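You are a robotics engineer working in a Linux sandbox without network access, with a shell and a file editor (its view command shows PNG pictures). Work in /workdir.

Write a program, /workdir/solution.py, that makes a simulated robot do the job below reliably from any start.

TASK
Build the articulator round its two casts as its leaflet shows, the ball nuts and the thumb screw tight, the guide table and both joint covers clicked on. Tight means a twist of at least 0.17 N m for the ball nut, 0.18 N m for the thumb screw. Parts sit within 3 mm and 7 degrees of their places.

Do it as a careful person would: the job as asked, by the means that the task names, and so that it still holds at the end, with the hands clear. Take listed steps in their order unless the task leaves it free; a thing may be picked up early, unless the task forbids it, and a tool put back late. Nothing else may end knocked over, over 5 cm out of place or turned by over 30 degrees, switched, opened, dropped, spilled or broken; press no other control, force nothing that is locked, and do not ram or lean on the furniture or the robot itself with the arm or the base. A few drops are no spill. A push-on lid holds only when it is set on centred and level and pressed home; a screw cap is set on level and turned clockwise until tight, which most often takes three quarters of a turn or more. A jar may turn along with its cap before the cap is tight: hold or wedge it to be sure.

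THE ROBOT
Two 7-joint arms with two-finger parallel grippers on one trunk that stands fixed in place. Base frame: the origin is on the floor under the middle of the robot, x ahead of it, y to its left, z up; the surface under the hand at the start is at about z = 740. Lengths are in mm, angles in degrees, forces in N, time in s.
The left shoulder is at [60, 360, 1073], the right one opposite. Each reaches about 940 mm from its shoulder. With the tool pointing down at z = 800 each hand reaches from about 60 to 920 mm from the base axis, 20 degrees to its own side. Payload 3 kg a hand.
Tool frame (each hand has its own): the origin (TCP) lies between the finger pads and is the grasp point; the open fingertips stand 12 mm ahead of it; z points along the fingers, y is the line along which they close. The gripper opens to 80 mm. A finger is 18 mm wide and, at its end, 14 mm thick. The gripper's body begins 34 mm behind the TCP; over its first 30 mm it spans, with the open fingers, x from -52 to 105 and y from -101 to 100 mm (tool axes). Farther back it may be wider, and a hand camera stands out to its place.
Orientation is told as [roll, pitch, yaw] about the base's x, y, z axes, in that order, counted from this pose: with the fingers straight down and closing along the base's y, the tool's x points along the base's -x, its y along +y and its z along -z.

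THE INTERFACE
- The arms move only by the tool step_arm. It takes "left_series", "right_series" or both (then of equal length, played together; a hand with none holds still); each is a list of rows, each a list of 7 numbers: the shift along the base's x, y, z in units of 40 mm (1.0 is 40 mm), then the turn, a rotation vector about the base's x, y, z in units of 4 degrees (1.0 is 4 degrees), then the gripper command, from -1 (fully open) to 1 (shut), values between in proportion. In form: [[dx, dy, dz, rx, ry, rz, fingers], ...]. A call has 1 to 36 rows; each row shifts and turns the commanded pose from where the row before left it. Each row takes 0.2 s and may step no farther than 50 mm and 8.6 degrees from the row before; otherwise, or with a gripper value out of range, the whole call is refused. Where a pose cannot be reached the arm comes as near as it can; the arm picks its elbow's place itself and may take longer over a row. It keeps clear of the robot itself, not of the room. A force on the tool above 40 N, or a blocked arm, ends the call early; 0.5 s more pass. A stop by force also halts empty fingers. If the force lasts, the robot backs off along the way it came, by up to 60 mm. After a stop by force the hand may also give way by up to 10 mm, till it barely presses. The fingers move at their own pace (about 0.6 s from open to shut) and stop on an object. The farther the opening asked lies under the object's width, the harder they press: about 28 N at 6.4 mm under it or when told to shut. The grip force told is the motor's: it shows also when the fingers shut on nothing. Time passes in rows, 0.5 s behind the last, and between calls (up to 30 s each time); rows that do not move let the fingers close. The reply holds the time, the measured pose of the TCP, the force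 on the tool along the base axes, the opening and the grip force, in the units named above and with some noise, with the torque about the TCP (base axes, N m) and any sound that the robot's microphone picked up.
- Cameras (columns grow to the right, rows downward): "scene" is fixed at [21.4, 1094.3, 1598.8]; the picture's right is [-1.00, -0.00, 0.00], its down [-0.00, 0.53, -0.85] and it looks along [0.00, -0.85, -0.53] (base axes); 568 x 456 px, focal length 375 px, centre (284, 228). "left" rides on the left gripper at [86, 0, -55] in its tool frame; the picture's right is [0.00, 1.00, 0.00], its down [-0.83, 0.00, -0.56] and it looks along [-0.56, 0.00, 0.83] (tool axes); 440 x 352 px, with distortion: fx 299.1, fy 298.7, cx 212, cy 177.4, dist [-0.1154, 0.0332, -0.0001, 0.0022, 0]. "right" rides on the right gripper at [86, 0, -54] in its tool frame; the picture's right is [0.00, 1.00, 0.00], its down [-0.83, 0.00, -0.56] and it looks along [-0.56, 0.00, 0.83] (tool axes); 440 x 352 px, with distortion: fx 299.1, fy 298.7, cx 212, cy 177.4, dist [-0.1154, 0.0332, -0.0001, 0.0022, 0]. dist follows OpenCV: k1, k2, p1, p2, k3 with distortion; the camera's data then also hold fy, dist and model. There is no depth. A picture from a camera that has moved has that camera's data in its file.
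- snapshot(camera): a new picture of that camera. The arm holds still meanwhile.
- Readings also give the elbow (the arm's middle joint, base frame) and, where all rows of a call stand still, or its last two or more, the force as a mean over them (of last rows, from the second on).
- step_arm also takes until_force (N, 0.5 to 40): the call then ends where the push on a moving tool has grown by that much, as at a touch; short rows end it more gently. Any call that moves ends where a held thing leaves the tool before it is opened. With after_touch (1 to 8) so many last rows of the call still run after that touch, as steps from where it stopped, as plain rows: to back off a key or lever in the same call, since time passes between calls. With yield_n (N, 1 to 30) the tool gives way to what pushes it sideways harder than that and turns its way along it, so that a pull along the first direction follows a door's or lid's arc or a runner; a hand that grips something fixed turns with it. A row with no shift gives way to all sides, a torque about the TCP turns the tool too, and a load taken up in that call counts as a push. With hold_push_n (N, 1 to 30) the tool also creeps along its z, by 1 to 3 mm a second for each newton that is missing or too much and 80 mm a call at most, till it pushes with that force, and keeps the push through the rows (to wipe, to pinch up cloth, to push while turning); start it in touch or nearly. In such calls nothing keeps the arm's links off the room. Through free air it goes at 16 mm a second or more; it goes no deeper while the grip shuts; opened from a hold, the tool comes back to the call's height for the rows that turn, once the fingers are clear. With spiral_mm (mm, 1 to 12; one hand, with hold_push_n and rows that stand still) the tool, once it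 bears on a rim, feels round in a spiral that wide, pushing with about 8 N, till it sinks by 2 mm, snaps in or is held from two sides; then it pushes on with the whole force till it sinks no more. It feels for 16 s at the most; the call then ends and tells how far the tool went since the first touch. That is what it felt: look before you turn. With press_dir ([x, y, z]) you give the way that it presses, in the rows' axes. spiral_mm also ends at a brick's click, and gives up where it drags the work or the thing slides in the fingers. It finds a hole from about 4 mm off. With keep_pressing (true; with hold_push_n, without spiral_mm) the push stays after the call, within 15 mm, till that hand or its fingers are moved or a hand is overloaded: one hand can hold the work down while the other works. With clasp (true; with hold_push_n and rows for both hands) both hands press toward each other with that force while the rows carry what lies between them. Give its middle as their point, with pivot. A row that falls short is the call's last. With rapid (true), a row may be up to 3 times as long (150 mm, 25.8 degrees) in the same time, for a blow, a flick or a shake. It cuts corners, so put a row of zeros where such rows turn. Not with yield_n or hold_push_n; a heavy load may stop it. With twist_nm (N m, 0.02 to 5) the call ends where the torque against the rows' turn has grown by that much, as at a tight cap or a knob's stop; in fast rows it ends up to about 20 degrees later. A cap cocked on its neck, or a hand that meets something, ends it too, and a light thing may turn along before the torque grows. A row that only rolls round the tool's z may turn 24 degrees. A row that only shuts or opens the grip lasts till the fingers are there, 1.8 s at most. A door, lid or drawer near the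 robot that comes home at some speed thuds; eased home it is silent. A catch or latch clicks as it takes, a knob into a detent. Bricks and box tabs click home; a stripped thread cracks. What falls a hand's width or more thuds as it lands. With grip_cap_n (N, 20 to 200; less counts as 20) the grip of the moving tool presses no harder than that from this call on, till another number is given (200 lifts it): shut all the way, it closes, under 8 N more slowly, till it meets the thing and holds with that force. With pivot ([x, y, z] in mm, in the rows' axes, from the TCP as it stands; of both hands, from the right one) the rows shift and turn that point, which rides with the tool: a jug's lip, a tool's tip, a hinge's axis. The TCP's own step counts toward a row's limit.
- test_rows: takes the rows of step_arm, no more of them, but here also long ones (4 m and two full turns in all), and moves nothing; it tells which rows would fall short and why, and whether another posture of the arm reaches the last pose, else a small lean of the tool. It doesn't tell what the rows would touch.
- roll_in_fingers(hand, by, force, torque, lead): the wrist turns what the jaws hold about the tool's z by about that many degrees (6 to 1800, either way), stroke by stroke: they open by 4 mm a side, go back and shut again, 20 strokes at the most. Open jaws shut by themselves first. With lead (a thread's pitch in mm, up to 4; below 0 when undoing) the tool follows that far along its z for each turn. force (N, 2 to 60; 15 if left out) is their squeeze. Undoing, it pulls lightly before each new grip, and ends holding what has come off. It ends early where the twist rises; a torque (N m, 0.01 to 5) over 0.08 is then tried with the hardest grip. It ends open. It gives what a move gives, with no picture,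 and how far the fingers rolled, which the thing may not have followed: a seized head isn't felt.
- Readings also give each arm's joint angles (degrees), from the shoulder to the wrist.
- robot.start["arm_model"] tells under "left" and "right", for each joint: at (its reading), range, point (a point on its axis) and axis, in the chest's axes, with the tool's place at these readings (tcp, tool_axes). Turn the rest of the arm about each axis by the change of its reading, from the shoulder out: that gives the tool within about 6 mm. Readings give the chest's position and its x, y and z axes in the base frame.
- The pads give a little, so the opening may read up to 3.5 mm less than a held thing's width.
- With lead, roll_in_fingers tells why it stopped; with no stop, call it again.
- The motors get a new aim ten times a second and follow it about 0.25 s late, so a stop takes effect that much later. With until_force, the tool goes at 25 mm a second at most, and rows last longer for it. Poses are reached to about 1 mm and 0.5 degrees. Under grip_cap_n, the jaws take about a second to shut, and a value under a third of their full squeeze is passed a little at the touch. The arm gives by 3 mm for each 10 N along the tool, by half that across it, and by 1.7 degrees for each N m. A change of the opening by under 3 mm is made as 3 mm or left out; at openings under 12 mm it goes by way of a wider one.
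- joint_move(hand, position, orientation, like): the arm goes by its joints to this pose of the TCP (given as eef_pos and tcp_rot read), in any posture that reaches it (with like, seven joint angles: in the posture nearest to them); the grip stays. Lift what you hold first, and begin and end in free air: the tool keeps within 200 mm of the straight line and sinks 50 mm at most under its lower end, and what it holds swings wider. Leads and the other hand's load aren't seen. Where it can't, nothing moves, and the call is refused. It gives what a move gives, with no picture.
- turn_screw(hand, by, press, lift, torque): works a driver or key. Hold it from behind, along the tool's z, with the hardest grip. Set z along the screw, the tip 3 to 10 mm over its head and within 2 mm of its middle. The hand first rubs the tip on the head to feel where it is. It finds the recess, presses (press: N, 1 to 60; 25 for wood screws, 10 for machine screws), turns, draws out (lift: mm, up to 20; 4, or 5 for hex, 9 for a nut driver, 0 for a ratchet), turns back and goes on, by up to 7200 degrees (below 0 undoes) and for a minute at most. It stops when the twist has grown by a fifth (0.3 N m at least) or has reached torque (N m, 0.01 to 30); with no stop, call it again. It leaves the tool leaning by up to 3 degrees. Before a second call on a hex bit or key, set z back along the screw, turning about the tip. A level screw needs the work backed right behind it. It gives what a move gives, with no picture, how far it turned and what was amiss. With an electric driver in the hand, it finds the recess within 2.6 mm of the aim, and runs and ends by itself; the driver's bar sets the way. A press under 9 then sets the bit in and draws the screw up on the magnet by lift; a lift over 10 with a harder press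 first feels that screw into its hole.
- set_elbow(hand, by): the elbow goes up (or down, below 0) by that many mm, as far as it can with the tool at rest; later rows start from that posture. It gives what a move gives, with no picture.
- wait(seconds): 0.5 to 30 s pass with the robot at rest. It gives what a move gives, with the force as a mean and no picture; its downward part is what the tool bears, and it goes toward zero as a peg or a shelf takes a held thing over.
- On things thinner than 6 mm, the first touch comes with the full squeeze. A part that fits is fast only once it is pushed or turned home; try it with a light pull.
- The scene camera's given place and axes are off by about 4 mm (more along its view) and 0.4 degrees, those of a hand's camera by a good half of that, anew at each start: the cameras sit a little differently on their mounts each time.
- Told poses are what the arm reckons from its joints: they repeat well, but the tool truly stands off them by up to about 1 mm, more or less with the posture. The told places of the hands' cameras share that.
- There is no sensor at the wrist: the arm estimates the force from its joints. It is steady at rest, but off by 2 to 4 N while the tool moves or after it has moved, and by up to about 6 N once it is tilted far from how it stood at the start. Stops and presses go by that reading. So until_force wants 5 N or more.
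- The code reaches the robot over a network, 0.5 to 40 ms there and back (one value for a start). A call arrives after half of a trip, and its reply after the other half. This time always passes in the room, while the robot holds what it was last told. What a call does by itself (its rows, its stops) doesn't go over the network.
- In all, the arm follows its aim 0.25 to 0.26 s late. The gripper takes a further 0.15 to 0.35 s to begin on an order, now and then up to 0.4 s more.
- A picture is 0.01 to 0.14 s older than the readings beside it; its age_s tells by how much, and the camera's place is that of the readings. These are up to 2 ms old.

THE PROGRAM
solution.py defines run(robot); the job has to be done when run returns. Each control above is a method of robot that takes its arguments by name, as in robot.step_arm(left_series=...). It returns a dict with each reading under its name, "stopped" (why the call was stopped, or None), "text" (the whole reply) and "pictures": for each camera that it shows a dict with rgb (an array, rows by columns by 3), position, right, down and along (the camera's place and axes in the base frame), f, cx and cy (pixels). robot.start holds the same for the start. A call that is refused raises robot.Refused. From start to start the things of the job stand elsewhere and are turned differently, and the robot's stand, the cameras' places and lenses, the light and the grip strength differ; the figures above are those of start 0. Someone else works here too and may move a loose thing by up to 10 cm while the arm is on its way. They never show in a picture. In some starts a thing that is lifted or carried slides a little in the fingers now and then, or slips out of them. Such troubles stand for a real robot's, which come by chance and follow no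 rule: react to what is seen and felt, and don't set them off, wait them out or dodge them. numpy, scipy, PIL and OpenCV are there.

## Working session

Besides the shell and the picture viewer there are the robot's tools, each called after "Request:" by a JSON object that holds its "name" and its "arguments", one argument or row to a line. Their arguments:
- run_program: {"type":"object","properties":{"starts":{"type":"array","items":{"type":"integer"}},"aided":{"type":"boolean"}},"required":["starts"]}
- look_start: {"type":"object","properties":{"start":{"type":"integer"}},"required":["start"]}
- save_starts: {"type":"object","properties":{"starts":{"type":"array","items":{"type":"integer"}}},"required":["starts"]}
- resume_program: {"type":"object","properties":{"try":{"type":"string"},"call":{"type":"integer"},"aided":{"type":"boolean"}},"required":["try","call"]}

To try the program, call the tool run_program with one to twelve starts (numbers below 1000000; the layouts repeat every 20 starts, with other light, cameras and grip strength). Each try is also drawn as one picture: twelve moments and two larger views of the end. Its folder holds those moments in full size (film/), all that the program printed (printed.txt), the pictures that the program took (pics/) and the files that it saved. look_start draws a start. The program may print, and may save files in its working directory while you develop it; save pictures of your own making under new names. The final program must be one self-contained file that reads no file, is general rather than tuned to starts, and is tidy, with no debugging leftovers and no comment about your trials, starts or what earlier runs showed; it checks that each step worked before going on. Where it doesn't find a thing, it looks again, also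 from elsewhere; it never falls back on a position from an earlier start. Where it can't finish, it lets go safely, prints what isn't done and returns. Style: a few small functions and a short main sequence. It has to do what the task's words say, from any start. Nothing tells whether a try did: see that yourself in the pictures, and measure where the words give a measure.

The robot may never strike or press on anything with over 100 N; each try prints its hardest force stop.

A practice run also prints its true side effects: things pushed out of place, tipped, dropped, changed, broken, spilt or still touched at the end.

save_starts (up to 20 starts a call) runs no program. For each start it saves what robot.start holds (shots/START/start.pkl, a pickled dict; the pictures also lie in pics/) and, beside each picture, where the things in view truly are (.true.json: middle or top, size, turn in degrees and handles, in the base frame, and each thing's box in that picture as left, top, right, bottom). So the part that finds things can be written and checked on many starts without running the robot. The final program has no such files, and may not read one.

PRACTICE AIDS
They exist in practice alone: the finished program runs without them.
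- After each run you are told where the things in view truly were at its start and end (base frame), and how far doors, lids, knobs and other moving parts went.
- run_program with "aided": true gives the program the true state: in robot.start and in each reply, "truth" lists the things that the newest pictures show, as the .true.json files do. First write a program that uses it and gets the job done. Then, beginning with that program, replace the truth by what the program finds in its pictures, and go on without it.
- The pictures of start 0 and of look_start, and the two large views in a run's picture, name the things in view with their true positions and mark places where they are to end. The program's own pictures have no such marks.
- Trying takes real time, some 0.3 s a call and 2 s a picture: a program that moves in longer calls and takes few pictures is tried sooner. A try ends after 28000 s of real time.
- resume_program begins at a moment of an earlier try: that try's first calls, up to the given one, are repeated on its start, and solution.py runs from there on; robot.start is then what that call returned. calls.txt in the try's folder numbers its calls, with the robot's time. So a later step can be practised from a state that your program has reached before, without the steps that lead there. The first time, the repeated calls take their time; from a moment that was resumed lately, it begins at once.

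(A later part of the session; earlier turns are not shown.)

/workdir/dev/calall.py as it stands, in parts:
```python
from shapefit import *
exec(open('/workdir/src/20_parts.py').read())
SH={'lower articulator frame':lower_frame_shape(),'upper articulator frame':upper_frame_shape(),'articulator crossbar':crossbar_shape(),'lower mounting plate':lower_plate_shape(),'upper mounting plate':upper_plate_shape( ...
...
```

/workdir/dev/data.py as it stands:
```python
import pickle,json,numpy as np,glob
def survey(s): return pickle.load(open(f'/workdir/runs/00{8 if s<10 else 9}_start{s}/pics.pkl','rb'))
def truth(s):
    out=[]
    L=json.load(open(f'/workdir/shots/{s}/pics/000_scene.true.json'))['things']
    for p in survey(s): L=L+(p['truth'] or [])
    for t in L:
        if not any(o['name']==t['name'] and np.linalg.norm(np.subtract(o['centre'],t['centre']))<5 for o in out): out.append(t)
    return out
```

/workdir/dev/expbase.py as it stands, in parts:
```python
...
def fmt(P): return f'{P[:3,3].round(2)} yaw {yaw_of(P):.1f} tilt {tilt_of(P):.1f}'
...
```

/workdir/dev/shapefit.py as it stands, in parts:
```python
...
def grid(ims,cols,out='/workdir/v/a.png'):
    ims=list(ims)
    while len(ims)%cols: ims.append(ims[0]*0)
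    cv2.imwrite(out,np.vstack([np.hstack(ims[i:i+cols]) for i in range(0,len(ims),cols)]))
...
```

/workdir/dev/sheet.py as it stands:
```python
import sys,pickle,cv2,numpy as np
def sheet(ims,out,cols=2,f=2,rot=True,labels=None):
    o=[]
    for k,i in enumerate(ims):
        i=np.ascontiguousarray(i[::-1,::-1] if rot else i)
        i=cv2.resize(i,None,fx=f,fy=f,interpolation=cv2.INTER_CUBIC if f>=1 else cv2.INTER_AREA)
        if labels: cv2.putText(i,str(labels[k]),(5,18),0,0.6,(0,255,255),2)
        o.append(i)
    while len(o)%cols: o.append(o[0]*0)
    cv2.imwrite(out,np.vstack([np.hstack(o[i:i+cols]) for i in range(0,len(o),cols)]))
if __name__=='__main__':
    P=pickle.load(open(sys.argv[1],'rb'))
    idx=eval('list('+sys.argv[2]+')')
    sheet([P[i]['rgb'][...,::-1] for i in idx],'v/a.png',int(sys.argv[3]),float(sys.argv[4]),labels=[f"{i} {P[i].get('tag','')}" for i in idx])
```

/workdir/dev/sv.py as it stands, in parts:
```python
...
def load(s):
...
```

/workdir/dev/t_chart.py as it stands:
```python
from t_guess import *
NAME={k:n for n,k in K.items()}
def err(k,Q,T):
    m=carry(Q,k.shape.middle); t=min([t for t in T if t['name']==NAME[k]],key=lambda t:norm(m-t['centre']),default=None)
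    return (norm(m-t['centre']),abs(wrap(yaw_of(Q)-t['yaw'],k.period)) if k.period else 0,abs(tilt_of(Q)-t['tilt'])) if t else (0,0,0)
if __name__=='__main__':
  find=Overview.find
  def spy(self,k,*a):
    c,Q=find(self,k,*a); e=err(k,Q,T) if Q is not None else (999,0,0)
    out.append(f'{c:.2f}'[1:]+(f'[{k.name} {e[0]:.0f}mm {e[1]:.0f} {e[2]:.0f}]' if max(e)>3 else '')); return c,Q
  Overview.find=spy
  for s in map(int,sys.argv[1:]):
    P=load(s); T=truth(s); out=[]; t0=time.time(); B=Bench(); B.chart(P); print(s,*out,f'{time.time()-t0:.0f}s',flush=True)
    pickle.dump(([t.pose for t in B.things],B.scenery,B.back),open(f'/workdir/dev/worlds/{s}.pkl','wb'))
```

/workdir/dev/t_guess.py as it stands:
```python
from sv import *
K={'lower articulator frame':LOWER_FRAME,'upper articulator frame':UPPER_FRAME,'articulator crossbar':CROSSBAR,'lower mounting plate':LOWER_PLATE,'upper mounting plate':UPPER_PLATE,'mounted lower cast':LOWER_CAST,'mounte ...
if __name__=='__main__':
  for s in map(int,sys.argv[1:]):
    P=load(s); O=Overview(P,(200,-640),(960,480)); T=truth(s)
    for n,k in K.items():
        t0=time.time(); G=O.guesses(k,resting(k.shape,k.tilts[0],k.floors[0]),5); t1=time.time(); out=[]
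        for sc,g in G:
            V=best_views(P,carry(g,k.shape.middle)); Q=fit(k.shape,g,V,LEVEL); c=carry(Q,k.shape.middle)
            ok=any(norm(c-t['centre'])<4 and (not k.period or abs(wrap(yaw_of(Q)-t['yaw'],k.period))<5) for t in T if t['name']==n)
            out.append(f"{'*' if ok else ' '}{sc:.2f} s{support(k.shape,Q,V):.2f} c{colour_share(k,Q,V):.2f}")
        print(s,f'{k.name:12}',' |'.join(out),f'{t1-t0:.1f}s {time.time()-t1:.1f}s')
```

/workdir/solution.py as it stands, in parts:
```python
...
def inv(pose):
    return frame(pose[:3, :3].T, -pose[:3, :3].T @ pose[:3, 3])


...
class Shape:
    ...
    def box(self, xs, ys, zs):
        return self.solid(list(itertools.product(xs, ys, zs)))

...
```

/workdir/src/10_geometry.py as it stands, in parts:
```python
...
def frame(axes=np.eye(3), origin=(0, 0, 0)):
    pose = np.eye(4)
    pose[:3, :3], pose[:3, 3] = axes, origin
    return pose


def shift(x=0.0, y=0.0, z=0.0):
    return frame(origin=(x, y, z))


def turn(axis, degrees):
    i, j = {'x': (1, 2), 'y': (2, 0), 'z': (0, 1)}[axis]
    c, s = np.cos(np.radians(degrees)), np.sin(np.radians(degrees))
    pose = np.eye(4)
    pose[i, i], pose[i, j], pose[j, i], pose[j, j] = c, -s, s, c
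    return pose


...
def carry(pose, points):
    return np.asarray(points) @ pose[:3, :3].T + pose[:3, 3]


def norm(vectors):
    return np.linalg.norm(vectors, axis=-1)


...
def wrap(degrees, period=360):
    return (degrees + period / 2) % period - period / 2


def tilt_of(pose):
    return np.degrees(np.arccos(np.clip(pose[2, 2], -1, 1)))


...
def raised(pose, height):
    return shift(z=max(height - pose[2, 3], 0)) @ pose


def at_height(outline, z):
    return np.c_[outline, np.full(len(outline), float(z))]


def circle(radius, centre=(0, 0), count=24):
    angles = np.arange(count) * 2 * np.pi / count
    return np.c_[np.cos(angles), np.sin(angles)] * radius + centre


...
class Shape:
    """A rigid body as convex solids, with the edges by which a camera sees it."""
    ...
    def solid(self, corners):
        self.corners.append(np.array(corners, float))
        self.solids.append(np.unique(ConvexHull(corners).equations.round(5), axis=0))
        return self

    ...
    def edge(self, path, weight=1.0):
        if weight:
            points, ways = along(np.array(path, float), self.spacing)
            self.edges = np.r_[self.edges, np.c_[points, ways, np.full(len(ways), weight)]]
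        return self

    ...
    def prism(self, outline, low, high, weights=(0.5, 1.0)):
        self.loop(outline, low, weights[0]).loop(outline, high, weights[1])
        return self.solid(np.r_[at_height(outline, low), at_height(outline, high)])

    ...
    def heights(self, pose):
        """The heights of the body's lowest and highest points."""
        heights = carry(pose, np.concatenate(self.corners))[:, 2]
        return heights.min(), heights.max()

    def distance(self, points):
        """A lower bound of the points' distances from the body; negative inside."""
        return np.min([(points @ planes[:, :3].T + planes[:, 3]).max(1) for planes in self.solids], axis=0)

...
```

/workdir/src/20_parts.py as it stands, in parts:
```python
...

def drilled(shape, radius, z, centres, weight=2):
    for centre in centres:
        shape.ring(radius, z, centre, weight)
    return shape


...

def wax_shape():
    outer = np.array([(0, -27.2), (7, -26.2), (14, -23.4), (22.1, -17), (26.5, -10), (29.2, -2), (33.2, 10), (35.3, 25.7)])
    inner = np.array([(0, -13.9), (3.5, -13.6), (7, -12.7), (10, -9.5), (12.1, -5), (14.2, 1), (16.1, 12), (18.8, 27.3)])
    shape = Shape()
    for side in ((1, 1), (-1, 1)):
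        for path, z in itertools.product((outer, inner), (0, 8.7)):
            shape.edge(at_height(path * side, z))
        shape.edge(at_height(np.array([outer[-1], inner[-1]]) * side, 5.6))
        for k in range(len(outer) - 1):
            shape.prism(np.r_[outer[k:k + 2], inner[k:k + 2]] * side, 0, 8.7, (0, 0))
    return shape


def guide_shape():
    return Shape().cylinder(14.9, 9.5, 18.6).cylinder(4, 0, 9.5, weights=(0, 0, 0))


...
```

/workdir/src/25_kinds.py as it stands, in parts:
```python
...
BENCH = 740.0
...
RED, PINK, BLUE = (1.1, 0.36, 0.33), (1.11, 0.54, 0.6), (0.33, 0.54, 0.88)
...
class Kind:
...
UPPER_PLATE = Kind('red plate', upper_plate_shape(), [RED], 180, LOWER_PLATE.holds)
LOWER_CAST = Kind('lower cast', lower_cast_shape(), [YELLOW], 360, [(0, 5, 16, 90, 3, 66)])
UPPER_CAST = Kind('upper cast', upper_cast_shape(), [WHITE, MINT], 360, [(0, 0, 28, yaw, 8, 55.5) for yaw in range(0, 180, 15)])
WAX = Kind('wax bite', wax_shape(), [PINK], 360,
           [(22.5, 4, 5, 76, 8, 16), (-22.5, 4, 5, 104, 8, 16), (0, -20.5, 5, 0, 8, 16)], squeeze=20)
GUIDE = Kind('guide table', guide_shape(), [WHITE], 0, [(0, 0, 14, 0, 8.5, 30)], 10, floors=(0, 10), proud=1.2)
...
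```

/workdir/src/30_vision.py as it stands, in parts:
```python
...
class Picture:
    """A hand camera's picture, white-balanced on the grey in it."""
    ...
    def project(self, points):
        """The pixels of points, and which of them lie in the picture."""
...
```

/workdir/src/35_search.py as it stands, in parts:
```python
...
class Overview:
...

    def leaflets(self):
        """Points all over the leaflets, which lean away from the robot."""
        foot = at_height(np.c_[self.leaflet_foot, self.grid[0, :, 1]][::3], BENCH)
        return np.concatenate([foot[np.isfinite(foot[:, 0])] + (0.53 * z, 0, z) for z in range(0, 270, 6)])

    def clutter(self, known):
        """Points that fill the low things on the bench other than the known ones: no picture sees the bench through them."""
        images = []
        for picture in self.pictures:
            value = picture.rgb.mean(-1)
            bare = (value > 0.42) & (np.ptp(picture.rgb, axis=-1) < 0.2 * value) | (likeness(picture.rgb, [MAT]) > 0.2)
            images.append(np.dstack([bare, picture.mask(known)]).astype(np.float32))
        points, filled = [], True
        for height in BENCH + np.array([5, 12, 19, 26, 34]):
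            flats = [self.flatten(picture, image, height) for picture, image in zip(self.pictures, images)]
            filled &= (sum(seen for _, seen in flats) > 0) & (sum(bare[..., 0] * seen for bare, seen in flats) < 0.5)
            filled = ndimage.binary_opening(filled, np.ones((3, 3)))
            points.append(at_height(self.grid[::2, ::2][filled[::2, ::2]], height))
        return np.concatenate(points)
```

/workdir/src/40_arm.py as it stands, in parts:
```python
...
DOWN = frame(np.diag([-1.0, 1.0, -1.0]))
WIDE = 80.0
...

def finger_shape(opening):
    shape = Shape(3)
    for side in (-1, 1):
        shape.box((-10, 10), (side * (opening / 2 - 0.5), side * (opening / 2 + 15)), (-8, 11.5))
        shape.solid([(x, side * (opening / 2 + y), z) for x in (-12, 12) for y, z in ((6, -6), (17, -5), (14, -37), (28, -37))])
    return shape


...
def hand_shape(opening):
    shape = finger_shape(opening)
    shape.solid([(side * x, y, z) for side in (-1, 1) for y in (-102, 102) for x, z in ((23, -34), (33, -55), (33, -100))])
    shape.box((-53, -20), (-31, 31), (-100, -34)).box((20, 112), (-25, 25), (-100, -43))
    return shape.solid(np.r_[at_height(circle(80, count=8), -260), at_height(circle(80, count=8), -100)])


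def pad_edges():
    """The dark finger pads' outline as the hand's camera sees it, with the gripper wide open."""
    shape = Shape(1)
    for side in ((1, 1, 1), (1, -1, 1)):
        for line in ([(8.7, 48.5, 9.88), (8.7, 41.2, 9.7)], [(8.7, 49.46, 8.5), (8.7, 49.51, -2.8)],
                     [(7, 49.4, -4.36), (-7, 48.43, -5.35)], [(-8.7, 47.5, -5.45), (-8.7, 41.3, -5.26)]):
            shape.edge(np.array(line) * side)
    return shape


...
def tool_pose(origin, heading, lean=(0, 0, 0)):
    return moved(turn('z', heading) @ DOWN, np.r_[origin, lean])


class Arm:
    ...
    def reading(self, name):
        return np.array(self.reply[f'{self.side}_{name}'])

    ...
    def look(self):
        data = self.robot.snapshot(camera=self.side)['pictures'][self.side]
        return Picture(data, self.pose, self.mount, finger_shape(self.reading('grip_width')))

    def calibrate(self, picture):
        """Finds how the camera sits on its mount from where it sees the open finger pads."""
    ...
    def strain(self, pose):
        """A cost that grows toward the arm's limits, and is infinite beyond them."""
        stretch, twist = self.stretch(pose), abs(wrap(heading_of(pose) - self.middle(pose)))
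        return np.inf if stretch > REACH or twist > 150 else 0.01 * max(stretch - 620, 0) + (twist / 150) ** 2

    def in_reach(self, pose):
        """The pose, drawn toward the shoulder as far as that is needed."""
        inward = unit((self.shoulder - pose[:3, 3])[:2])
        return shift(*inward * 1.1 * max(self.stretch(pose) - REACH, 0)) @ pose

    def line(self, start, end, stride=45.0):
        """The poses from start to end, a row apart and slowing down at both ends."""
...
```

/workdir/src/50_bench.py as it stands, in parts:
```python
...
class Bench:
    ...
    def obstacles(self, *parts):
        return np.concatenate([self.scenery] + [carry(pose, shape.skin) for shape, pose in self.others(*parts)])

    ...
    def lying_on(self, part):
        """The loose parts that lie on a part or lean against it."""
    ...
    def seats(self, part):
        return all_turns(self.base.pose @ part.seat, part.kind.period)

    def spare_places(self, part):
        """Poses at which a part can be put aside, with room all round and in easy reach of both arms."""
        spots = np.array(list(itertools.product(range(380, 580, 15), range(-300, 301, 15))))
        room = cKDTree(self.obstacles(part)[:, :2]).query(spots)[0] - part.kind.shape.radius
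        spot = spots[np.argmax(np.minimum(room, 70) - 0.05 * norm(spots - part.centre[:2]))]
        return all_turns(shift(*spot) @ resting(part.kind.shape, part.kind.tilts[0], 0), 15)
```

```bash
cd /workdir && cat > src/60_plan.py <<'E'


# ---------------------------------------------------------------- planning

MEETING = np.array([430.0, 0.0, 960.0])


@dataclass(eq=False)
class Grip:
    tool: np.ndarray  # the tool's pose in the part's axes
    width: float
    lean: float
    cost: float


@lru_cache(maxsize=None)
def grips(kind):
    found = []
    for rank, (x, y, z, yaw, back, width) in enumerate(kind.holds):
        for spin, lean in itertools.product(range(0, 360, 180 if kind.period else 15), range(-175, 181, 5)):
            tool = shift(x, y, z) @ turn('z', yaw + spin) @ DOWN @ turn('y', lean) @ shift(z=-back)
            askew = abs(wrap(lean, 90))
            found.append(Grip(tool, width, lean, 0.02 * rank + 2 * bool(askew) + 0.05 * askew))
    return found


def clearance(shape, pose, points):
    near = points[norm(points - carry(pose, shape.middle)) < shape.radius + 15]
    return shape.distance(carry(inv(pose), near)).min(initial=15)


def finger_room(tool, width, points):
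    """The hand's margin from a part between its fingers and from points around it, and the opening that gives it."""
    openings = [min(round(width + extra), WIDE) for extra in (20, 12, 7)]
    return max((min((opening - width) / 2, clearance(hand_shape(opening), tool, points)), opening) for opening in openings)


def crowding(margin):
    return 25 / margin - 2.5 if margin > 0.5 else np.inf


def cheapest(options, extra):
    """The least sum of an option's cost and its extra cost, which is slow to work out; and that option."""
    best = np.inf, None
    for cost, option in sorted(options, key=itemgetter(0)):
        if cost < best[0]:
            best = min(best, (cost + extra(option), option), key=itemgetter(0))
    return best


def meeting(giver, grip, receiver, other):
    """The cost and the giver's pose for a handover in which both hands lean alike toward each other."""
    lean = np.arccos(np.clip(grip.tool[:3, 2] @ other.tool[:3, 2], -1, 1)) / 2
    options = []
    for heading in range(0, 360, 10):
        taking = tool_pose(MEETING, heading, (-receiver.sign * lean, 0, 0))
        giving = taking @ inv(other.tool) @ grip.tool
        unlike = norm(giving[:3, 2] - taking[:3, 2] * (1, -1, 1))
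        options.append((20 * unlike + giver.strain(giving) + receiver.strain(taking), giving))
    return min(options, key=itemgetter(0))


def route(arm, goal, obstacles):
    """The way to a goal: up, across at the lowest height that is clear, and down."""
    bodies = [(hand_shape(round(float(arm.reading('grip_width')))), np.eye(4)), (hand_shape(arm.opening), np.eye(4))]
    if arm.held:
        bodies[1] = arm.held.kind.shape, inv(arm.grip.tool)
    for height in np.arange(min(max(arm.aim[2, 3], goal[2, 3]), 1060), 1075, 15):
        up, over = (arm.in_reach(raised(pose, height)) for pose in (arm.aim, goal))
        if all(clearance(shape, pose @ offset, obstacles) > 12
               for pose in arm.line(up, over, 25) for shape, offset in bodies):
            break
    return [pose for pose, end in ((up, arm.aim), (over, goal)) if pose[2, 3] > end[2, 3] + 1] + [goal]


class Planner:
    """Chooses the arms and the grips for bringing a part to one of some places."""

    def __init__(self, bench, part, places, most_tilt):
        self.part, self.places, self.most_tilt = part, places, most_tilt
        self.obstacles = bench.obstacles(part)
        self.rooms, self.passes = {}, {}

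    def room(self, tool, width):
        key = (tool.round(2) + 0).tobytes(), width
        if key not in self.rooms:
            lowest = hand_shape(width).heights(tool)[0]
            self.rooms[key] = finger_room(tool, width, self.obstacles[self.obstacles[:, 2] > lowest - 0.5])
        return self.rooms[key]

    def final_tilt(self, grip):
        return tilt_of(self.places[0] @ grip.tool @ DOWN)

    def placing(self, arm, grip):
        """The cost and the best of the places for an arm that holds the part in a grip."""
        if self.final_tilt(grip) > self.most_tilt:
            return np.inf, None
        return cheapest([(arm.strain(place @ grip.tool), place) for place in self.places],
                        lambda place: crowding(self.room(place @ grip.tool, grip.width)[0]))

    def passing(self, grip, receiver, giver=None):
        """The cost and the grip with which the receiver best takes the part over from the other hand."""
        hand = carry(grip.tool, hand_shape(grip.width).skin)

        def extra(other):
            cost = crowding(finger_room(other.tool, other.width, hand)[0]) + self.fouling(other)
            if cost < np.inf:
                cost += self.placing(receiver, other)[0] + (meeting(giver, grip, receiver, other)[0] if giver else 0)
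            return cost
        return cheapest([(other.cost + 5 * abs(other.tool[:3, 1] @ grip.tool[:3, 1]), other)
                         for other in grips(self.part.kind) if other.lean % 180 == 0 and self.final_tilt(other) < 1], extra)

    def fouling(self, grip):
        return 0 if clearance(hand_shape(min(grip.width + 10, WIDE)), grip.tool, self.part.kind.shape.skin) > 0 else np.inf

    def takings(self):
        """The grips that suit the way the part lies, each raised so that the hand stays above what it lies on."""
        floor = self.part.kind.shape.heights(self.part.pose)[0]
        for grip in grips(self.part.kind):
            tool = self.part.pose @ grip.tool
            tilt, skew = tilt_of(tool @ DOWN), abs(tool[2, 1])
            if tilt < 50 and skew < 0.35:
                lift = max(floor + 1.5 - hand_shape(grip.width).heights(tool)[0], 0)
                if lift < 4.5:
                    yield replace(grip, tool=inv(self.part.pose) @ shift(z=lift) @ tool,
                                  cost=grip.cost + 0.1 * tilt + 20 * skew + lift)

    def taking(self, arms):
        """The arm and the grip with which to pick the part up, or None. The first of the arms is preferred."""
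        def extra(option):
            arm, grip = option
            cost = crowding(self.room(self.part.pose @ grip.tool, grip.width)[0]) + self.fouling(grip)
            if cost == np.inf or self.final_tilt(grip) < 60:
                return cost if cost == np.inf else cost + self.placing(arm, grip)[0]
            key = arm, grip.width, grip.lean
            if key not in self.passes:
                self.passes[key] = self.passing(grip, arms[arm is arms[0]])[0]
            return cost + self.passes[key]
        return cheapest([(grip.cost + arm.strain(self.part.pose @ grip.tool) + rank, (arm, grip))
                         for grip in self.takings() for rank, arm in enumerate(arms)], extra)[1]
E
sed -i 's/^def finger_shape(opening):\n    shape = Shape()/X/' src/40_arm.py
python3 - <<'E'
s=open('/workdir/src/40_arm.py').read()
s=s.replace("def finger_shape(opening):\n    shape = Shape()","def finger_shape(opening):\n    shape = Shape(3)")
open('/workdir/src/40_arm.py','w').write(s)
E
cat > dev/t_plan.py <<'E'
from t_chart import *
class R: start=pickle.load(open('/workdir/shots/0/start.pkl','rb'))
def world(s):
    B=Bench(); P,B.scenery,B.back=pickle.load(open(f'/workdir/dev/worlds/{s}.pkl','rb'))
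    for t,p in zip(B.things,P): t.pose=p
    return B
def go(B,arms,part,places,tilt):
    t0=time.time(); pl=Planner(B,part,places,tilt); r=pl.taking(arms)
    if not r: out.append(f'{part.kind.name}:NONE({time.time()-t0:.0f}s)'); return False
    a,g=r; m=pl.room(part.pose@g.tool,g.width)[0]; s=f'{a.side[0]}'+(f' lean{g.lean}' if g.lean else '')+(f' m{m:.1f}' if m<6 else '')
    if pl.final_tilt(g)>60:
        b=arms[a is arms[0]]; c,o=pl.passing(g,b,a); s+=f' >{b.side[0]} hh{finger_room(o.tool,o.width,carry(g.tool,hand_shape(g.width).skin))[0]:.1f} c{c:.0f}'; a,g=b,o
    c,p=pl.placing(a,g); m=pl.room(p@g.tool,g.width)[0]; s+=f' p{m:.1f}' if m<6 else ''
    if a is not arms[0]: arms.reverse()
    part.pose=p; dt=time.time()-t0; out.append((f'{part.kind.name}:' if len(s)>1 else '')+s+(f'({dt:.0f}s)' if dt>3 else '')); return True
if __name__=='__main__':
  for s in map(int,sys.argv[1:]):
    B=world(s); arms=[Arm(R,'right'),Arm(R,'left')]; out=[]
    for part in B.parts:
        for o in B.lying_on(part): out.append('ASIDE'); go(B,arms,o,B.spare_places(o),50)
        tilt=1 if part.kind in (NUT,SCREW) else 21
        if not go(B,arms,part,B.seats(part),tilt): go(B,arms,part,B.spare_places(part),50); go(B,arms,part,B.seats(part),tilt)
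        part.built=True
    print(s,' | '.join(out),flush=True)
E
cat /tmp/c1.txt /tmp/c2.txt; cd dev; OMP_NUM_THREADS=1 timeout 500 python3 t_plan.py 40 41 50 53
```

```text
40 .52 .72 .43 .63 .45 .55 .52 .54 .38 .31 .66 .60 .34 .54 .52 .50 .61 .58 59s
41 .62 .71 .39 .70 .54 .68 .53 .47 .42 .40 .69 .67 .42 .74 .55 .47 .61 .59 57s
43 .47 .58 .50 .41 .58 .44 .54 .49 .41 .41 .68 .75 .45 .75 .48 .30 .49 .46 55s
44 .50 .47 .32 .47 .47 .71 .56 .54 .35 .35 .56 .74 .28 .56 .52 .47 .67 .66 51s
45 .45 .66 .37 .67 .36[incisal pin 5mm 0 1] .48 .40 .45 .37 .30 .50 .42 .42 .65 .41 .37 .48 .47 57s
47 .59 .70 .39 .64 .51 .42 .66 .57 .33 .31 .64 .60 .38 .63[guide table 1mm 0 4] .48 .47 .64 .56 52s
50 .51 .63 .42 .66 .48 .76 .45 .54 .45 .35 .75 .77 .48 .80 .53 .52 .67 .57 57s
52 .51 .58 .42 .59 .42 .65 .45 .50 .38 .33 .68 .67 .35 .72 .48 .46 .55[joint cover 152mm 0 0] .55 65s
53 .55 .69 .42 .54 .48 .71 .53 .40 .44 .38 .55 .60 .34 .74 .56 .50 .63 .57 54s
54 .58 .55 .50 .54 .52 .61 .54 .49 .43 .40 .55 .74 .47 .67 .49 .47 .61 .57 51s
58 .57 .65 .39 .68 .49 .60 .53 .45 .38 .35 .71 .73 .54 .77 .51 .46 .69 .66 43s
59 .55 .49 .45 .59 .54 .70 .63 .49 .43 .43 .70 .71 .40 .54 .53 .41 .67[joint cover 343mm 0 0] .58 51s
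40 r | l | lower cast:NONE(0s) | lower cast:r lean25 | r | wax bite:NONE(0s) | wax bite:NONE(0s) | wax bite:NONE(0s) | r | r | r | r | crossbar:r m3.5 p1.7 | r | r | ASIDE | thumb screw:l lean40 m1.2 >r hh6.5 c2 | r | r | thumb screw:r lean180 >l hh10.0 c0 | l | r
41 r | r | r | r | r | r | r | r | crossbar:l p1.7 | l | l | l | r | thumb screw:r lean-135 m3.6 >l hh10.0 c0 | joint cover:l lean-10 | l
50 r | r | r | r | r | r | r | r | crossbar:l m4.5 p1.7 | l | l | ASIDE | thumb screw:l lean85 >r hh4.9 c3(8s) | r | r | thumb screw:r lean180 >l hh10.0 c0 | l | joint cover:r lean-10
53 r | l | lower cast:r m3.5 | wax bite:NONE(0s) | wax bite:NONE(0s) | wax bite:NONE(0s) | r | r | pillar:r lean-5 | r | crossbar:l p1.7 | l | r | l | r | thumb screw:r lean180 m4.8 >l hh10.0 c0 | l | r
```

```bash
cd /workdir && python3 - <<'E'
s=open('src/20_parts.py').read()
a=s.index('def wax_shape'); b=s.index('def guide_shape')
s=s[:a]+'''def wax_shape():
    shape = Shape()
    for side in ((1, 1), (-1, 1)):
        outer, inner = WAX_OUTER * side, WAX_INNER * side
        for path, z in itertools.product((outer, inner), (0, 8.7)):
            shape.edge(at_height(path, z))
        shape.edge(at_height([outer[-1], inner[-1]], 5.6))
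        for k in range(len(outer) - 1):
            shape.prism(np.r_[outer[k:k + 2], inner[k:k + 2]], 0, 8.7, (0, 0))
    return shape


'''+s[b:]
s=s.replace('''

def drilled''','''
WAX_OUTER = np.array([(0, -27.2), (7, -26.2), (14, -23.4), (22.1, -17), (26.5, -10), (29.2, -2), (33.2, 10), (35.3, 25.7)])
WAX_INNER = np.array([(0, -13.9), (3.5, -13.6), (7, -12.7), (10, -9.5), (12.1, -5), (14.2, 1), (16.1, 12), (18.8, 27.3)])


def drilled''',1).replace('28.8)])\n\nWAX','28.8)])\nWAX')
open('src/20_parts.py','w').write(s)
s=open('src/25_kinds.py').read()
s=s.replace("[(0, 5, 16, 90, 3, 66)])","[(0, 5, 16, 90, 3, 66), (0, -0.8, 16, 0, 3, 59.5)])")
s=s.replace('''WAX = Kind('wax bite', wax_shape(), [PINK], 360,
           [(22.5, 4, 5, 76, 8, 16), (-22.5, 4, 5, 104, 8, 16), (0, -20.5, 5, 0, 8, 16)], squeeze=20)''',
'''# The wax cracks if it is squeezed across its arch, so it is taken by its wall.
WAX_WALL = [(22.8, 4, 76), (20.7, -3, 72), (24.8, 12, 79), (18.3, -9.3, 61), (15.5, -13.6, 50), (11.5, -17, 36),
            (7.5, -19.2, 22), (3.5, -20.2, 10), (0, -20.5, 0)]
WAX = Kind('wax bite', wax_shape(), [PINK], 360,
           [(side * x, y, 5, side * yaw, 8, 16) for x, y, yaw in WAX_WALL for side in (1, -1)], squeeze=20)''')
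open('src/25_kinds.py','w').write(s)
s=open('src/35_search.py').read()
a=s.index('    def leaflets(self):'); b=s.index('    def clutter(self, known):')
s=s[:a]+'''    def leaflets(self):
        """Points all over the leaflets' faces, which lean away from the robot, and over their sides."""
        foot, there = at_height(np.c_[self.leaflet_foot, self.grid[0, :, 1]], BENCH), np.isfinite(self.leaflet_foot)
        ends = foot[there & ~ndimage.binary_erosion(there)]
        return np.concatenate([foot[there][::3] + (0.53 * z, 0, z) for z in range(0, 270, 6)]
                              + [ends + (x, 0, z) for z in range(0, 270, 6) for x in np.arange(0.53 * z, 190, 12)])

'''+s[b:]
open('src/35_search.py','w').write(s)
s=open('src/60_plan.py').read()
s=s.replace('0.02 * rank + 2 * bool(askew)','0.03 * rank + 5 * bool(askew)')
open('src/60_plan.py','w').write(s)
E
tail -n4 /tmp/c1.txt /tmp/c2.txt; cd dev; export OMP_NUM_THREADS=1; timeout 560 python3 t_plan.py 40 41 43 44 45 47 50 52 53 54 58 59
```

```text
==> /tmp/c1.txt <==
47 .59 .70 .39 .64 .51 .42 .66 .57 .33 .31 .64 .60 .38 .63[guide table 1mm 0 4] .48 .47 .64 .56 52s
2 .57 .56 .34 .57 .49[incisal pin 4mm 0 1] .67 .46 .42 .39 .34 .53 .50 .51 .57 .46 .38 .51 .44 56s
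6 .57 .49 .43 .54 .46[incisal pin 143mm 0 27] .66 .55 .50 .50 .49 .67 .67 .39 .59 .49 .45 .62 .58 41s
8 .57 .73 .39 .68 .47 .70 .60 .62 .48 .45 .69 .63 .48 .74 .53 .46 .69 .63 43s

==> /tmp/c2.txt <==
59 .55 .49 .45 .59 .54 .70 .63 .49 .43 .43 .70 .71 .40 .54 .53 .41 .67[joint cover 343mm 0 0] .58 51s
11 .58 .64 .42 .58 .51 .64 .59 .59 .50 .47 .67 .67 .38 .73 .50 .43 .62 .56[joint cover 474mm 0 0] 55s
15 .61 .64 .44 .57 .56[incisal pin 5mm 0 0] .70 .63 .58 .55 .50 .65 .70 .49 .74 .47 .47 .63 .60 37s
16 .62 .72 .41 .69 .48 .72 .60 .57 .43 .42 .71 .71 .54 .77 .55 .51 .68 .65 46s
40 r | l | lower cast:NONE(1s) | r | r | wax bite:NONE(4s) | wax bite:NONE(4s) | wax bite:NONE(4s) | r | r | r | r | crossbar:r m3.5 p1.7 | r | r | ASIDE | thumb screw:l lean40 m1.2 >r hh6.5 c2 | r | r | thumb screw:r lean180 >l hh10.0 c0 | l | r
41 r | r | r | r | r | r | r | r | crossbar:l p1.7 | l | l | l | r | thumb screw:r lean-135 m3.6 >l hh10.0 c0 | joint cover:l lean-10 | l
43 r | guide table:r lean5 m3.5(4s) | r | wax bite:r lean5 | r | r | r | r | crossbar:r p1.7 | r | l | l | r | thumb screw:r lean180 >l hh10.0 c0 | joint cover:l lean-10 | joint cover:NONE(4s) | joint cover:NONE(5s) | joint cover:NONE(5s)
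44 r | l | l | l | r | r | r | r | crossbar:l p1.7 | l | l | l | r | thumb screw:l lean165 >r hh10.0 c0 | r | r
45 r | guide table:r lean-10 | r | r | r | r | r | r | crossbar:l lean-10 m4.0 p1.7 | r | r | r | r | thumb screw:l lean180 >r hh10.0 c0 | r | r
47 r | r | r | wax bite:r lean5 m4.7 p3.7(4s) | r | r | r | r | crossbar:l p1.7 | l | l | upper frame:l lean-10 m1.5 | r | thumb screw:r lean180 >l hh10.0 c0 | l | l
50 r | r | r | r | r | r | r | r | crossbar:l m4.5 p1.7 | l | l | ASIDE | thumb screw:l lean90 >r hh3.5 c9(6s) | r | r | thumb screw:r lean180 >l hh10.0 c0 | l | joint cover:r lean-10
52 r | r | r | wax bite:r p3.3 | r | r | r | r | crossbar:r p1.7 | r | r | r | r | thumb screw:r lean180 >l hh10.0 c1 | joint cover:l lean-10 | r
53 r | l | r | wax bite:r lean10 m0.9 p5.1 | r | r | pillar:r lean-5 | r | crossbar:l p1.7 | l | r | l | r | thumb screw:r lean180 m4.8 >l hh10.0 c0 | l | r
54 r | l | l | r | r | r | pillar:r lean-5 | r | crossbar:l m5.1 p1.7 | ball nut:NONE(1s) | ball nut:l lean-5 | l | ball nut:NONE(2s) | ball nut:r lean5 m1.5 | r | ASIDE | thumb screw:l lean135 m2.1(6s) | l | r | thumb screw:l lean180 >r hh10.0 c0 | joint cover:r lean-10 | joint cover:l lean-10
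58 r | r | lower cast:r lean5 | r | r | r | r | r | crossbar:r p1.7 | ball nut:NONE(4s) | ball nut:r lean-25(3s) | r | ball nut:NONE(2s) | ball nut:l lean-5 | l | l | r | thumb screw:r lean180 >l hh10.0 c1 | l | joint cover:l lean-10
59 r | r | r | r | r | r | r | r | crossbar:l lean-15 p1.7 | r | ball nut:NONE(1s) | ball nut:l lean-10 | r | r | r | thumb screw:NONE(1s) | thumb screw:NONE(1s) | thumb screw:NONE(1s) | r | r
```

```bash
cd /workdir/dev && cat > t_obs.py <<'E'
from t_plan import *
ims=[]
for arg in sys.argv[1:]:
    s,i=map(int,arg.split(':')); B=world(s); part=B.parts[i]
    for p in B.parts[:i]: p.pose=B.base.pose@p.seat
    X=B.obstacles(part); c=part.centre; im=np.full((400,400,3),255,np.uint8)
    px=lambda X:(200-(X[...,1::-1]-c[1::-1])*1.4).round().astype(np.int32)
    X=X[np.argsort(X[:,2])]; X=X[abs(X-c)[:,:2].max(1)<145]
    cols=cv2.applyColorMap(((X[:,2]-740)*2).clip(0,255).astype(np.uint8)[:,None],cv2.COLORMAP_JET)[:,0]
    for p,col in zip(px(X),cols): cv2.circle(im,tuple(map(int,p)),2,tuple(map(int,col)),-1)
    for p in px(carry(part.pose,part.kind.shape.skin)): cv2.circle(im,tuple(map(int,p)),1,(200,0,200),-1)
    arms=[Arm(R,'right'),Arm(R,'left')]; pl=Planner(B,part,B.seats(part),21); r=pl.taking(arms)
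    if r:
        for C in hand_shape(r[1].width+8).corners: cv2.polylines(im,[cv2.convexHull(px(carry(part.pose@r[1].tool,C)))],True,(0,0,0))
    ims.append(im); print(arg,part.kind.name,fmt(part.pose))
sheet(ims,'/workdir/v/a.png',4,1.0,labels=sys.argv[1:])
E
OMP_NUM_THREADS=1 python3 t_obs.py 40:3 53:3 43:15 59:13 47:11 54:10 41:14 58:9
```

```text
40:3 wax bite [ 807.9 -395.9  740. ] yaw 76 tilt 0
53:3 wax bite [822.1 -57.9 740. ] yaw -93 tilt 0
43:15 joint cover [724.9 -81.4 740. ] yaw -10 tilt 0
59:13 thumb screw [ 869.  -157.6  776. ] yaw 57 tilt 180
47:11 upper frame [558.1 143.1 740. ] yaw -92 tilt 0
54:10 ball nut [809.8 -70.  740. ] yaw 2 tilt 0
41:14 joint cover [432.3  94.1 740. ] yaw 5 tilt 0
58:9 ball nut [ 561.8 -269.3  740. ] yaw 7 tilt 0
```

View /workdir/v/a.png

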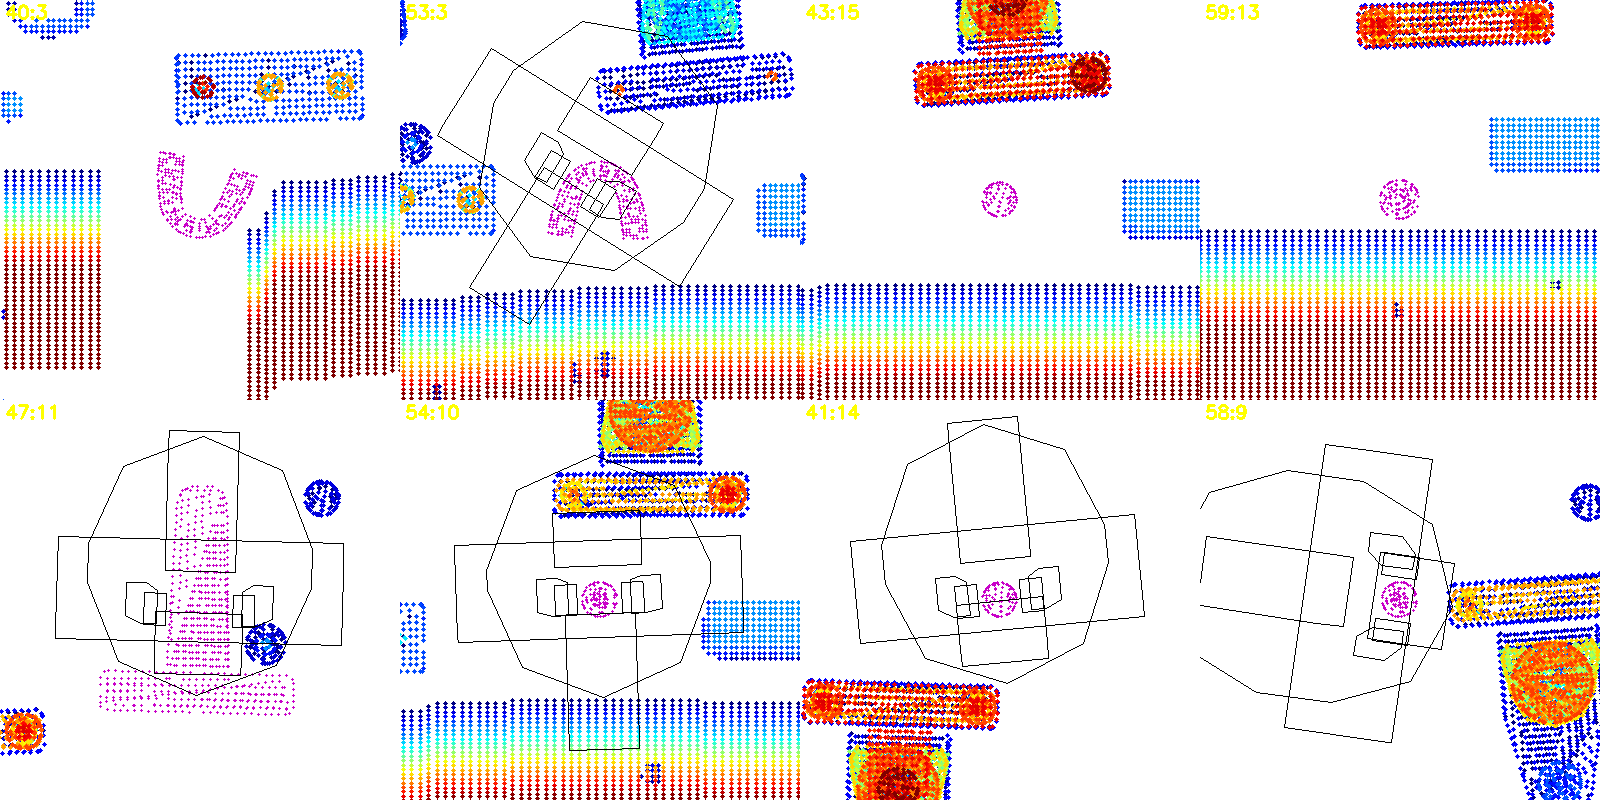

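```bash
cd /workdir/dev; python3 - <<'E'
import pickle
from sheet import sheet
P=pickle.load(open('/workdir/runs/007_start16/pics.pkl','rb'))
print(len(P),P[16].keys())
for i,p in enumerate(P[16:],16): print(i,p['tag'],p['hand'],p['pose'][0])
sheet([p['rgb'][...,::-1] for p in P[16:]],'/workdir/v/a.png',4,0.9,labels=[str(i) for i in range(16,len(P))])
E
grep -n "grip" -A12 /workdir/runs/007_start16/solution.py | tail -40 | cut -c1-220
```

```text
26 dict_keys(['position', 'right', 'down', 'along', 'f', 'cx', 'cy', 'fy', 'dist', 'model', 'age_s', 'rgb', 'tag', 'hand', 'pose', 'truth', 'other'])
16 grip 0 left [ 489.4  176.5 1020.8]
17 grip 90 left [ 489.3  176.5 1020.9]
18 grip 180 left [ 489.3  176.4 1021. ]
19 grip g-1 left [489.2  26.5 990.1]
20 g-1 right [450.  -59.7 979.3]
21 grip g0 left [489.2  26.5 990.1]
22 g0 right [450.1 -59.7 979.3]
23 grip g1 left [489.2  26.5 990.1]
24 g1 right [450.1 -59.7 979.3]
25 grip front left [489.4 176.9 979.8]
46:        r=robot.step_arm(right_series=[[0,0,0,0,0,0,1]]*2,grip_cap_n=20); x.last=r; x.g['right']=1
47:        print(n,r['right_grip_width'],r['right_gripper_force'],r['right_ft_force'],r['right_eef_pos'])
48-        x.go('right',[c[0],c[1],900]); x.snap('right',n+' held')
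49-        x.go('right',[450,-60,980],Rof([90,0,0]))
50-        tg=[450,-50,980]
51-        x.cam_at('left',tg,200,[-90,0,-34]);x.cam_at('left',tg,140,[-90,0,-34]); x.snap('left',n)
52-        x.go('right',[450,-60,980],Rof([45,0,0])); x.snap('left',n)
53-        x.cam_at('left',[450,-60,975],190,[-90,0,-34])
54-        x.go('right',[450,-60,980],Rof([0,0,90])); 
55-        x.cam_at('left',[450,-60,975],160,[-90,0,-34]);x.snap('left',n)
56-        x.cam_at('left',tg,300,[-90,0,-34])
57-        x.go('right',[c[0],c[1],900],Rof([0,0,yaw]))
58-        x.go('right',[c[0],c[1],z+0.5]); 
59-        x.g['right']=-1 if t['size'][0]>40 else -0.2
--
65:            x.go('right',[450,-60,980],Rof([0,0,yaw]),-1); p=x.snap('left',f'grip {yaw}'); p['other']=x.pose('right')
66-        x.go('right',[450,-60,980],Rof([0,0,90]),-1)
67-        x.cam_at('left',[450,-60,990],180,[-90,0,-34])
68-        for g in (-1,0,1):
69:            x.g['right']=g;x.last=robot.step_arm(right_series=[[0,0,0,0,0,0,g]]*2);p=x.snap('left',f'grip g{g}'); p['other']=x.pose('right');x.snap('right',f'g{g}')
70-        x.cam_at('left',[450,-60,980],330,[-90,0,-34])
71:        x.go('right',[450,-60,980],Rof([90,0,0]),-1); p=x.snap('left',f'grip front'); p['other']=x.pose('right')
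72-    x.save(); print('real',time.time()-t0)
```

View /workdir/v/a.png

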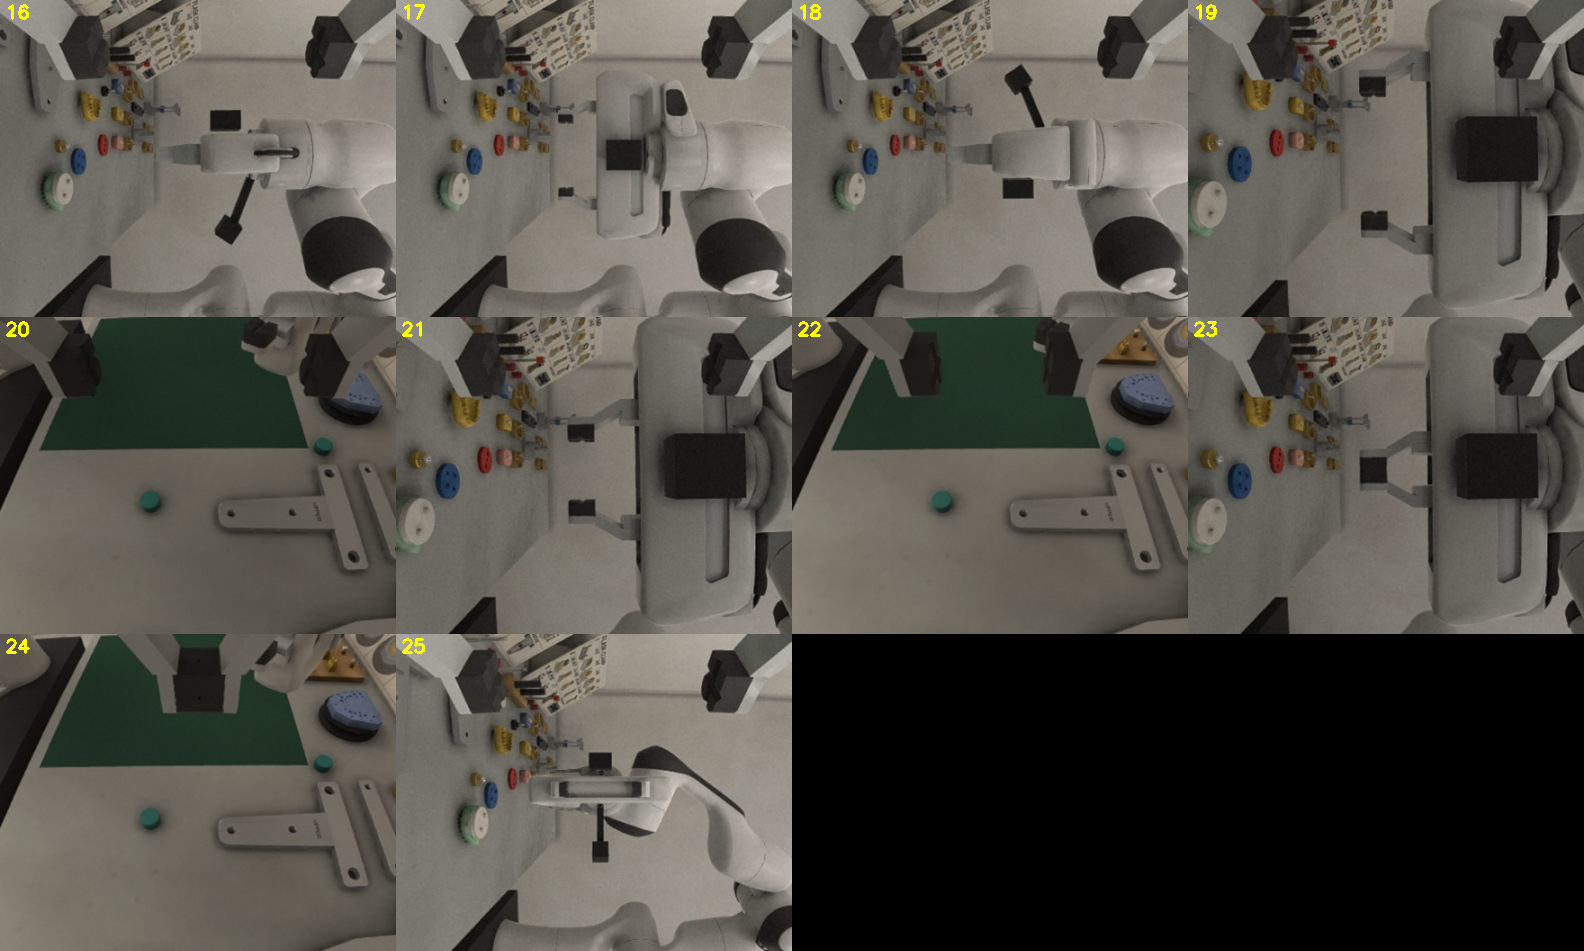

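```bash
cd /workdir && python3 - <<'E'
s=open('src/40_arm.py').read()
a=s.index('@lru_cache(maxsize=None)\ndef hand_shape'); b=s.index('def pad_edges')
s=s[:a]+'''@lru_cache(maxsize=None)
def hand_shape(opening):
    """Fingers, body, the box at its side, the camera, its stalk, and the wrist, which widens into the forearm."""
    shape = finger_shape(opening)
    shape.solid([(side * x, y, z) for side in (-1, 1) for y in (-103, 103) for x, z in ((21, -34), (32, -100), (25, -130))])
    shape.box((-53, -20), (-20, 20), (-88, -43))
    shape.solid([(x, y, z) for y in (-15, 15) for x, z in ((73, -61), (97, -45), (114, -69), (90, -86))])
    shape.solid([(x, y, z) for y in (-6, 6) for x, z in ((25, -83), (25, -99), (85, -60), (85, -76))])
    for radius, low, high in ((46, -98, -260), (135, -150, -260)):
        shape.solid(np.r_[at_height(circle(radius, count=12), low), at_height(circle(radius, count=12), high)])
    return shape


'''+s[b:]
open('src/40_arm.py','w').write(s)
E
cd dev; cat > t_hand.py <<'E'
from sv import *
P=pickle.load(open('/workdir/runs/007_start16/pics.pkl','rb')); ims=[]
for i in (16,17,18,21,23,25):
    p=P[i]; tool=frame(p['pose'][1],p['pose'][0]); a=Arm.__new__(Arm)
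    a.calibrate(Picture(p,tool,inv(tool)@frame(np.c_[p['right'],p['down'],p['along']],p['position']),None)); pic=Picture(p,tool,a.mount,None)
    im=cv2.resize(p['rgb'][...,::-1],None,fx=2,fy=2,interpolation=cv2.INTER_CUBIC); O=frame(p['other'][1],p['other'][0])
    for C in hand_shape({21:40,23:0}.get(i,80)).corners: cv2.polylines(im,[cv2.convexHull((2*pic.project(carry(O,C))[0]).astype(np.int32))],True,(0,255,0))
    ims.append(im[60:660,280:])
sheet(ims,'/workdir/v/a.png',3,0.85)
E
python3 t_hand.py
```

```text
(no output)
```

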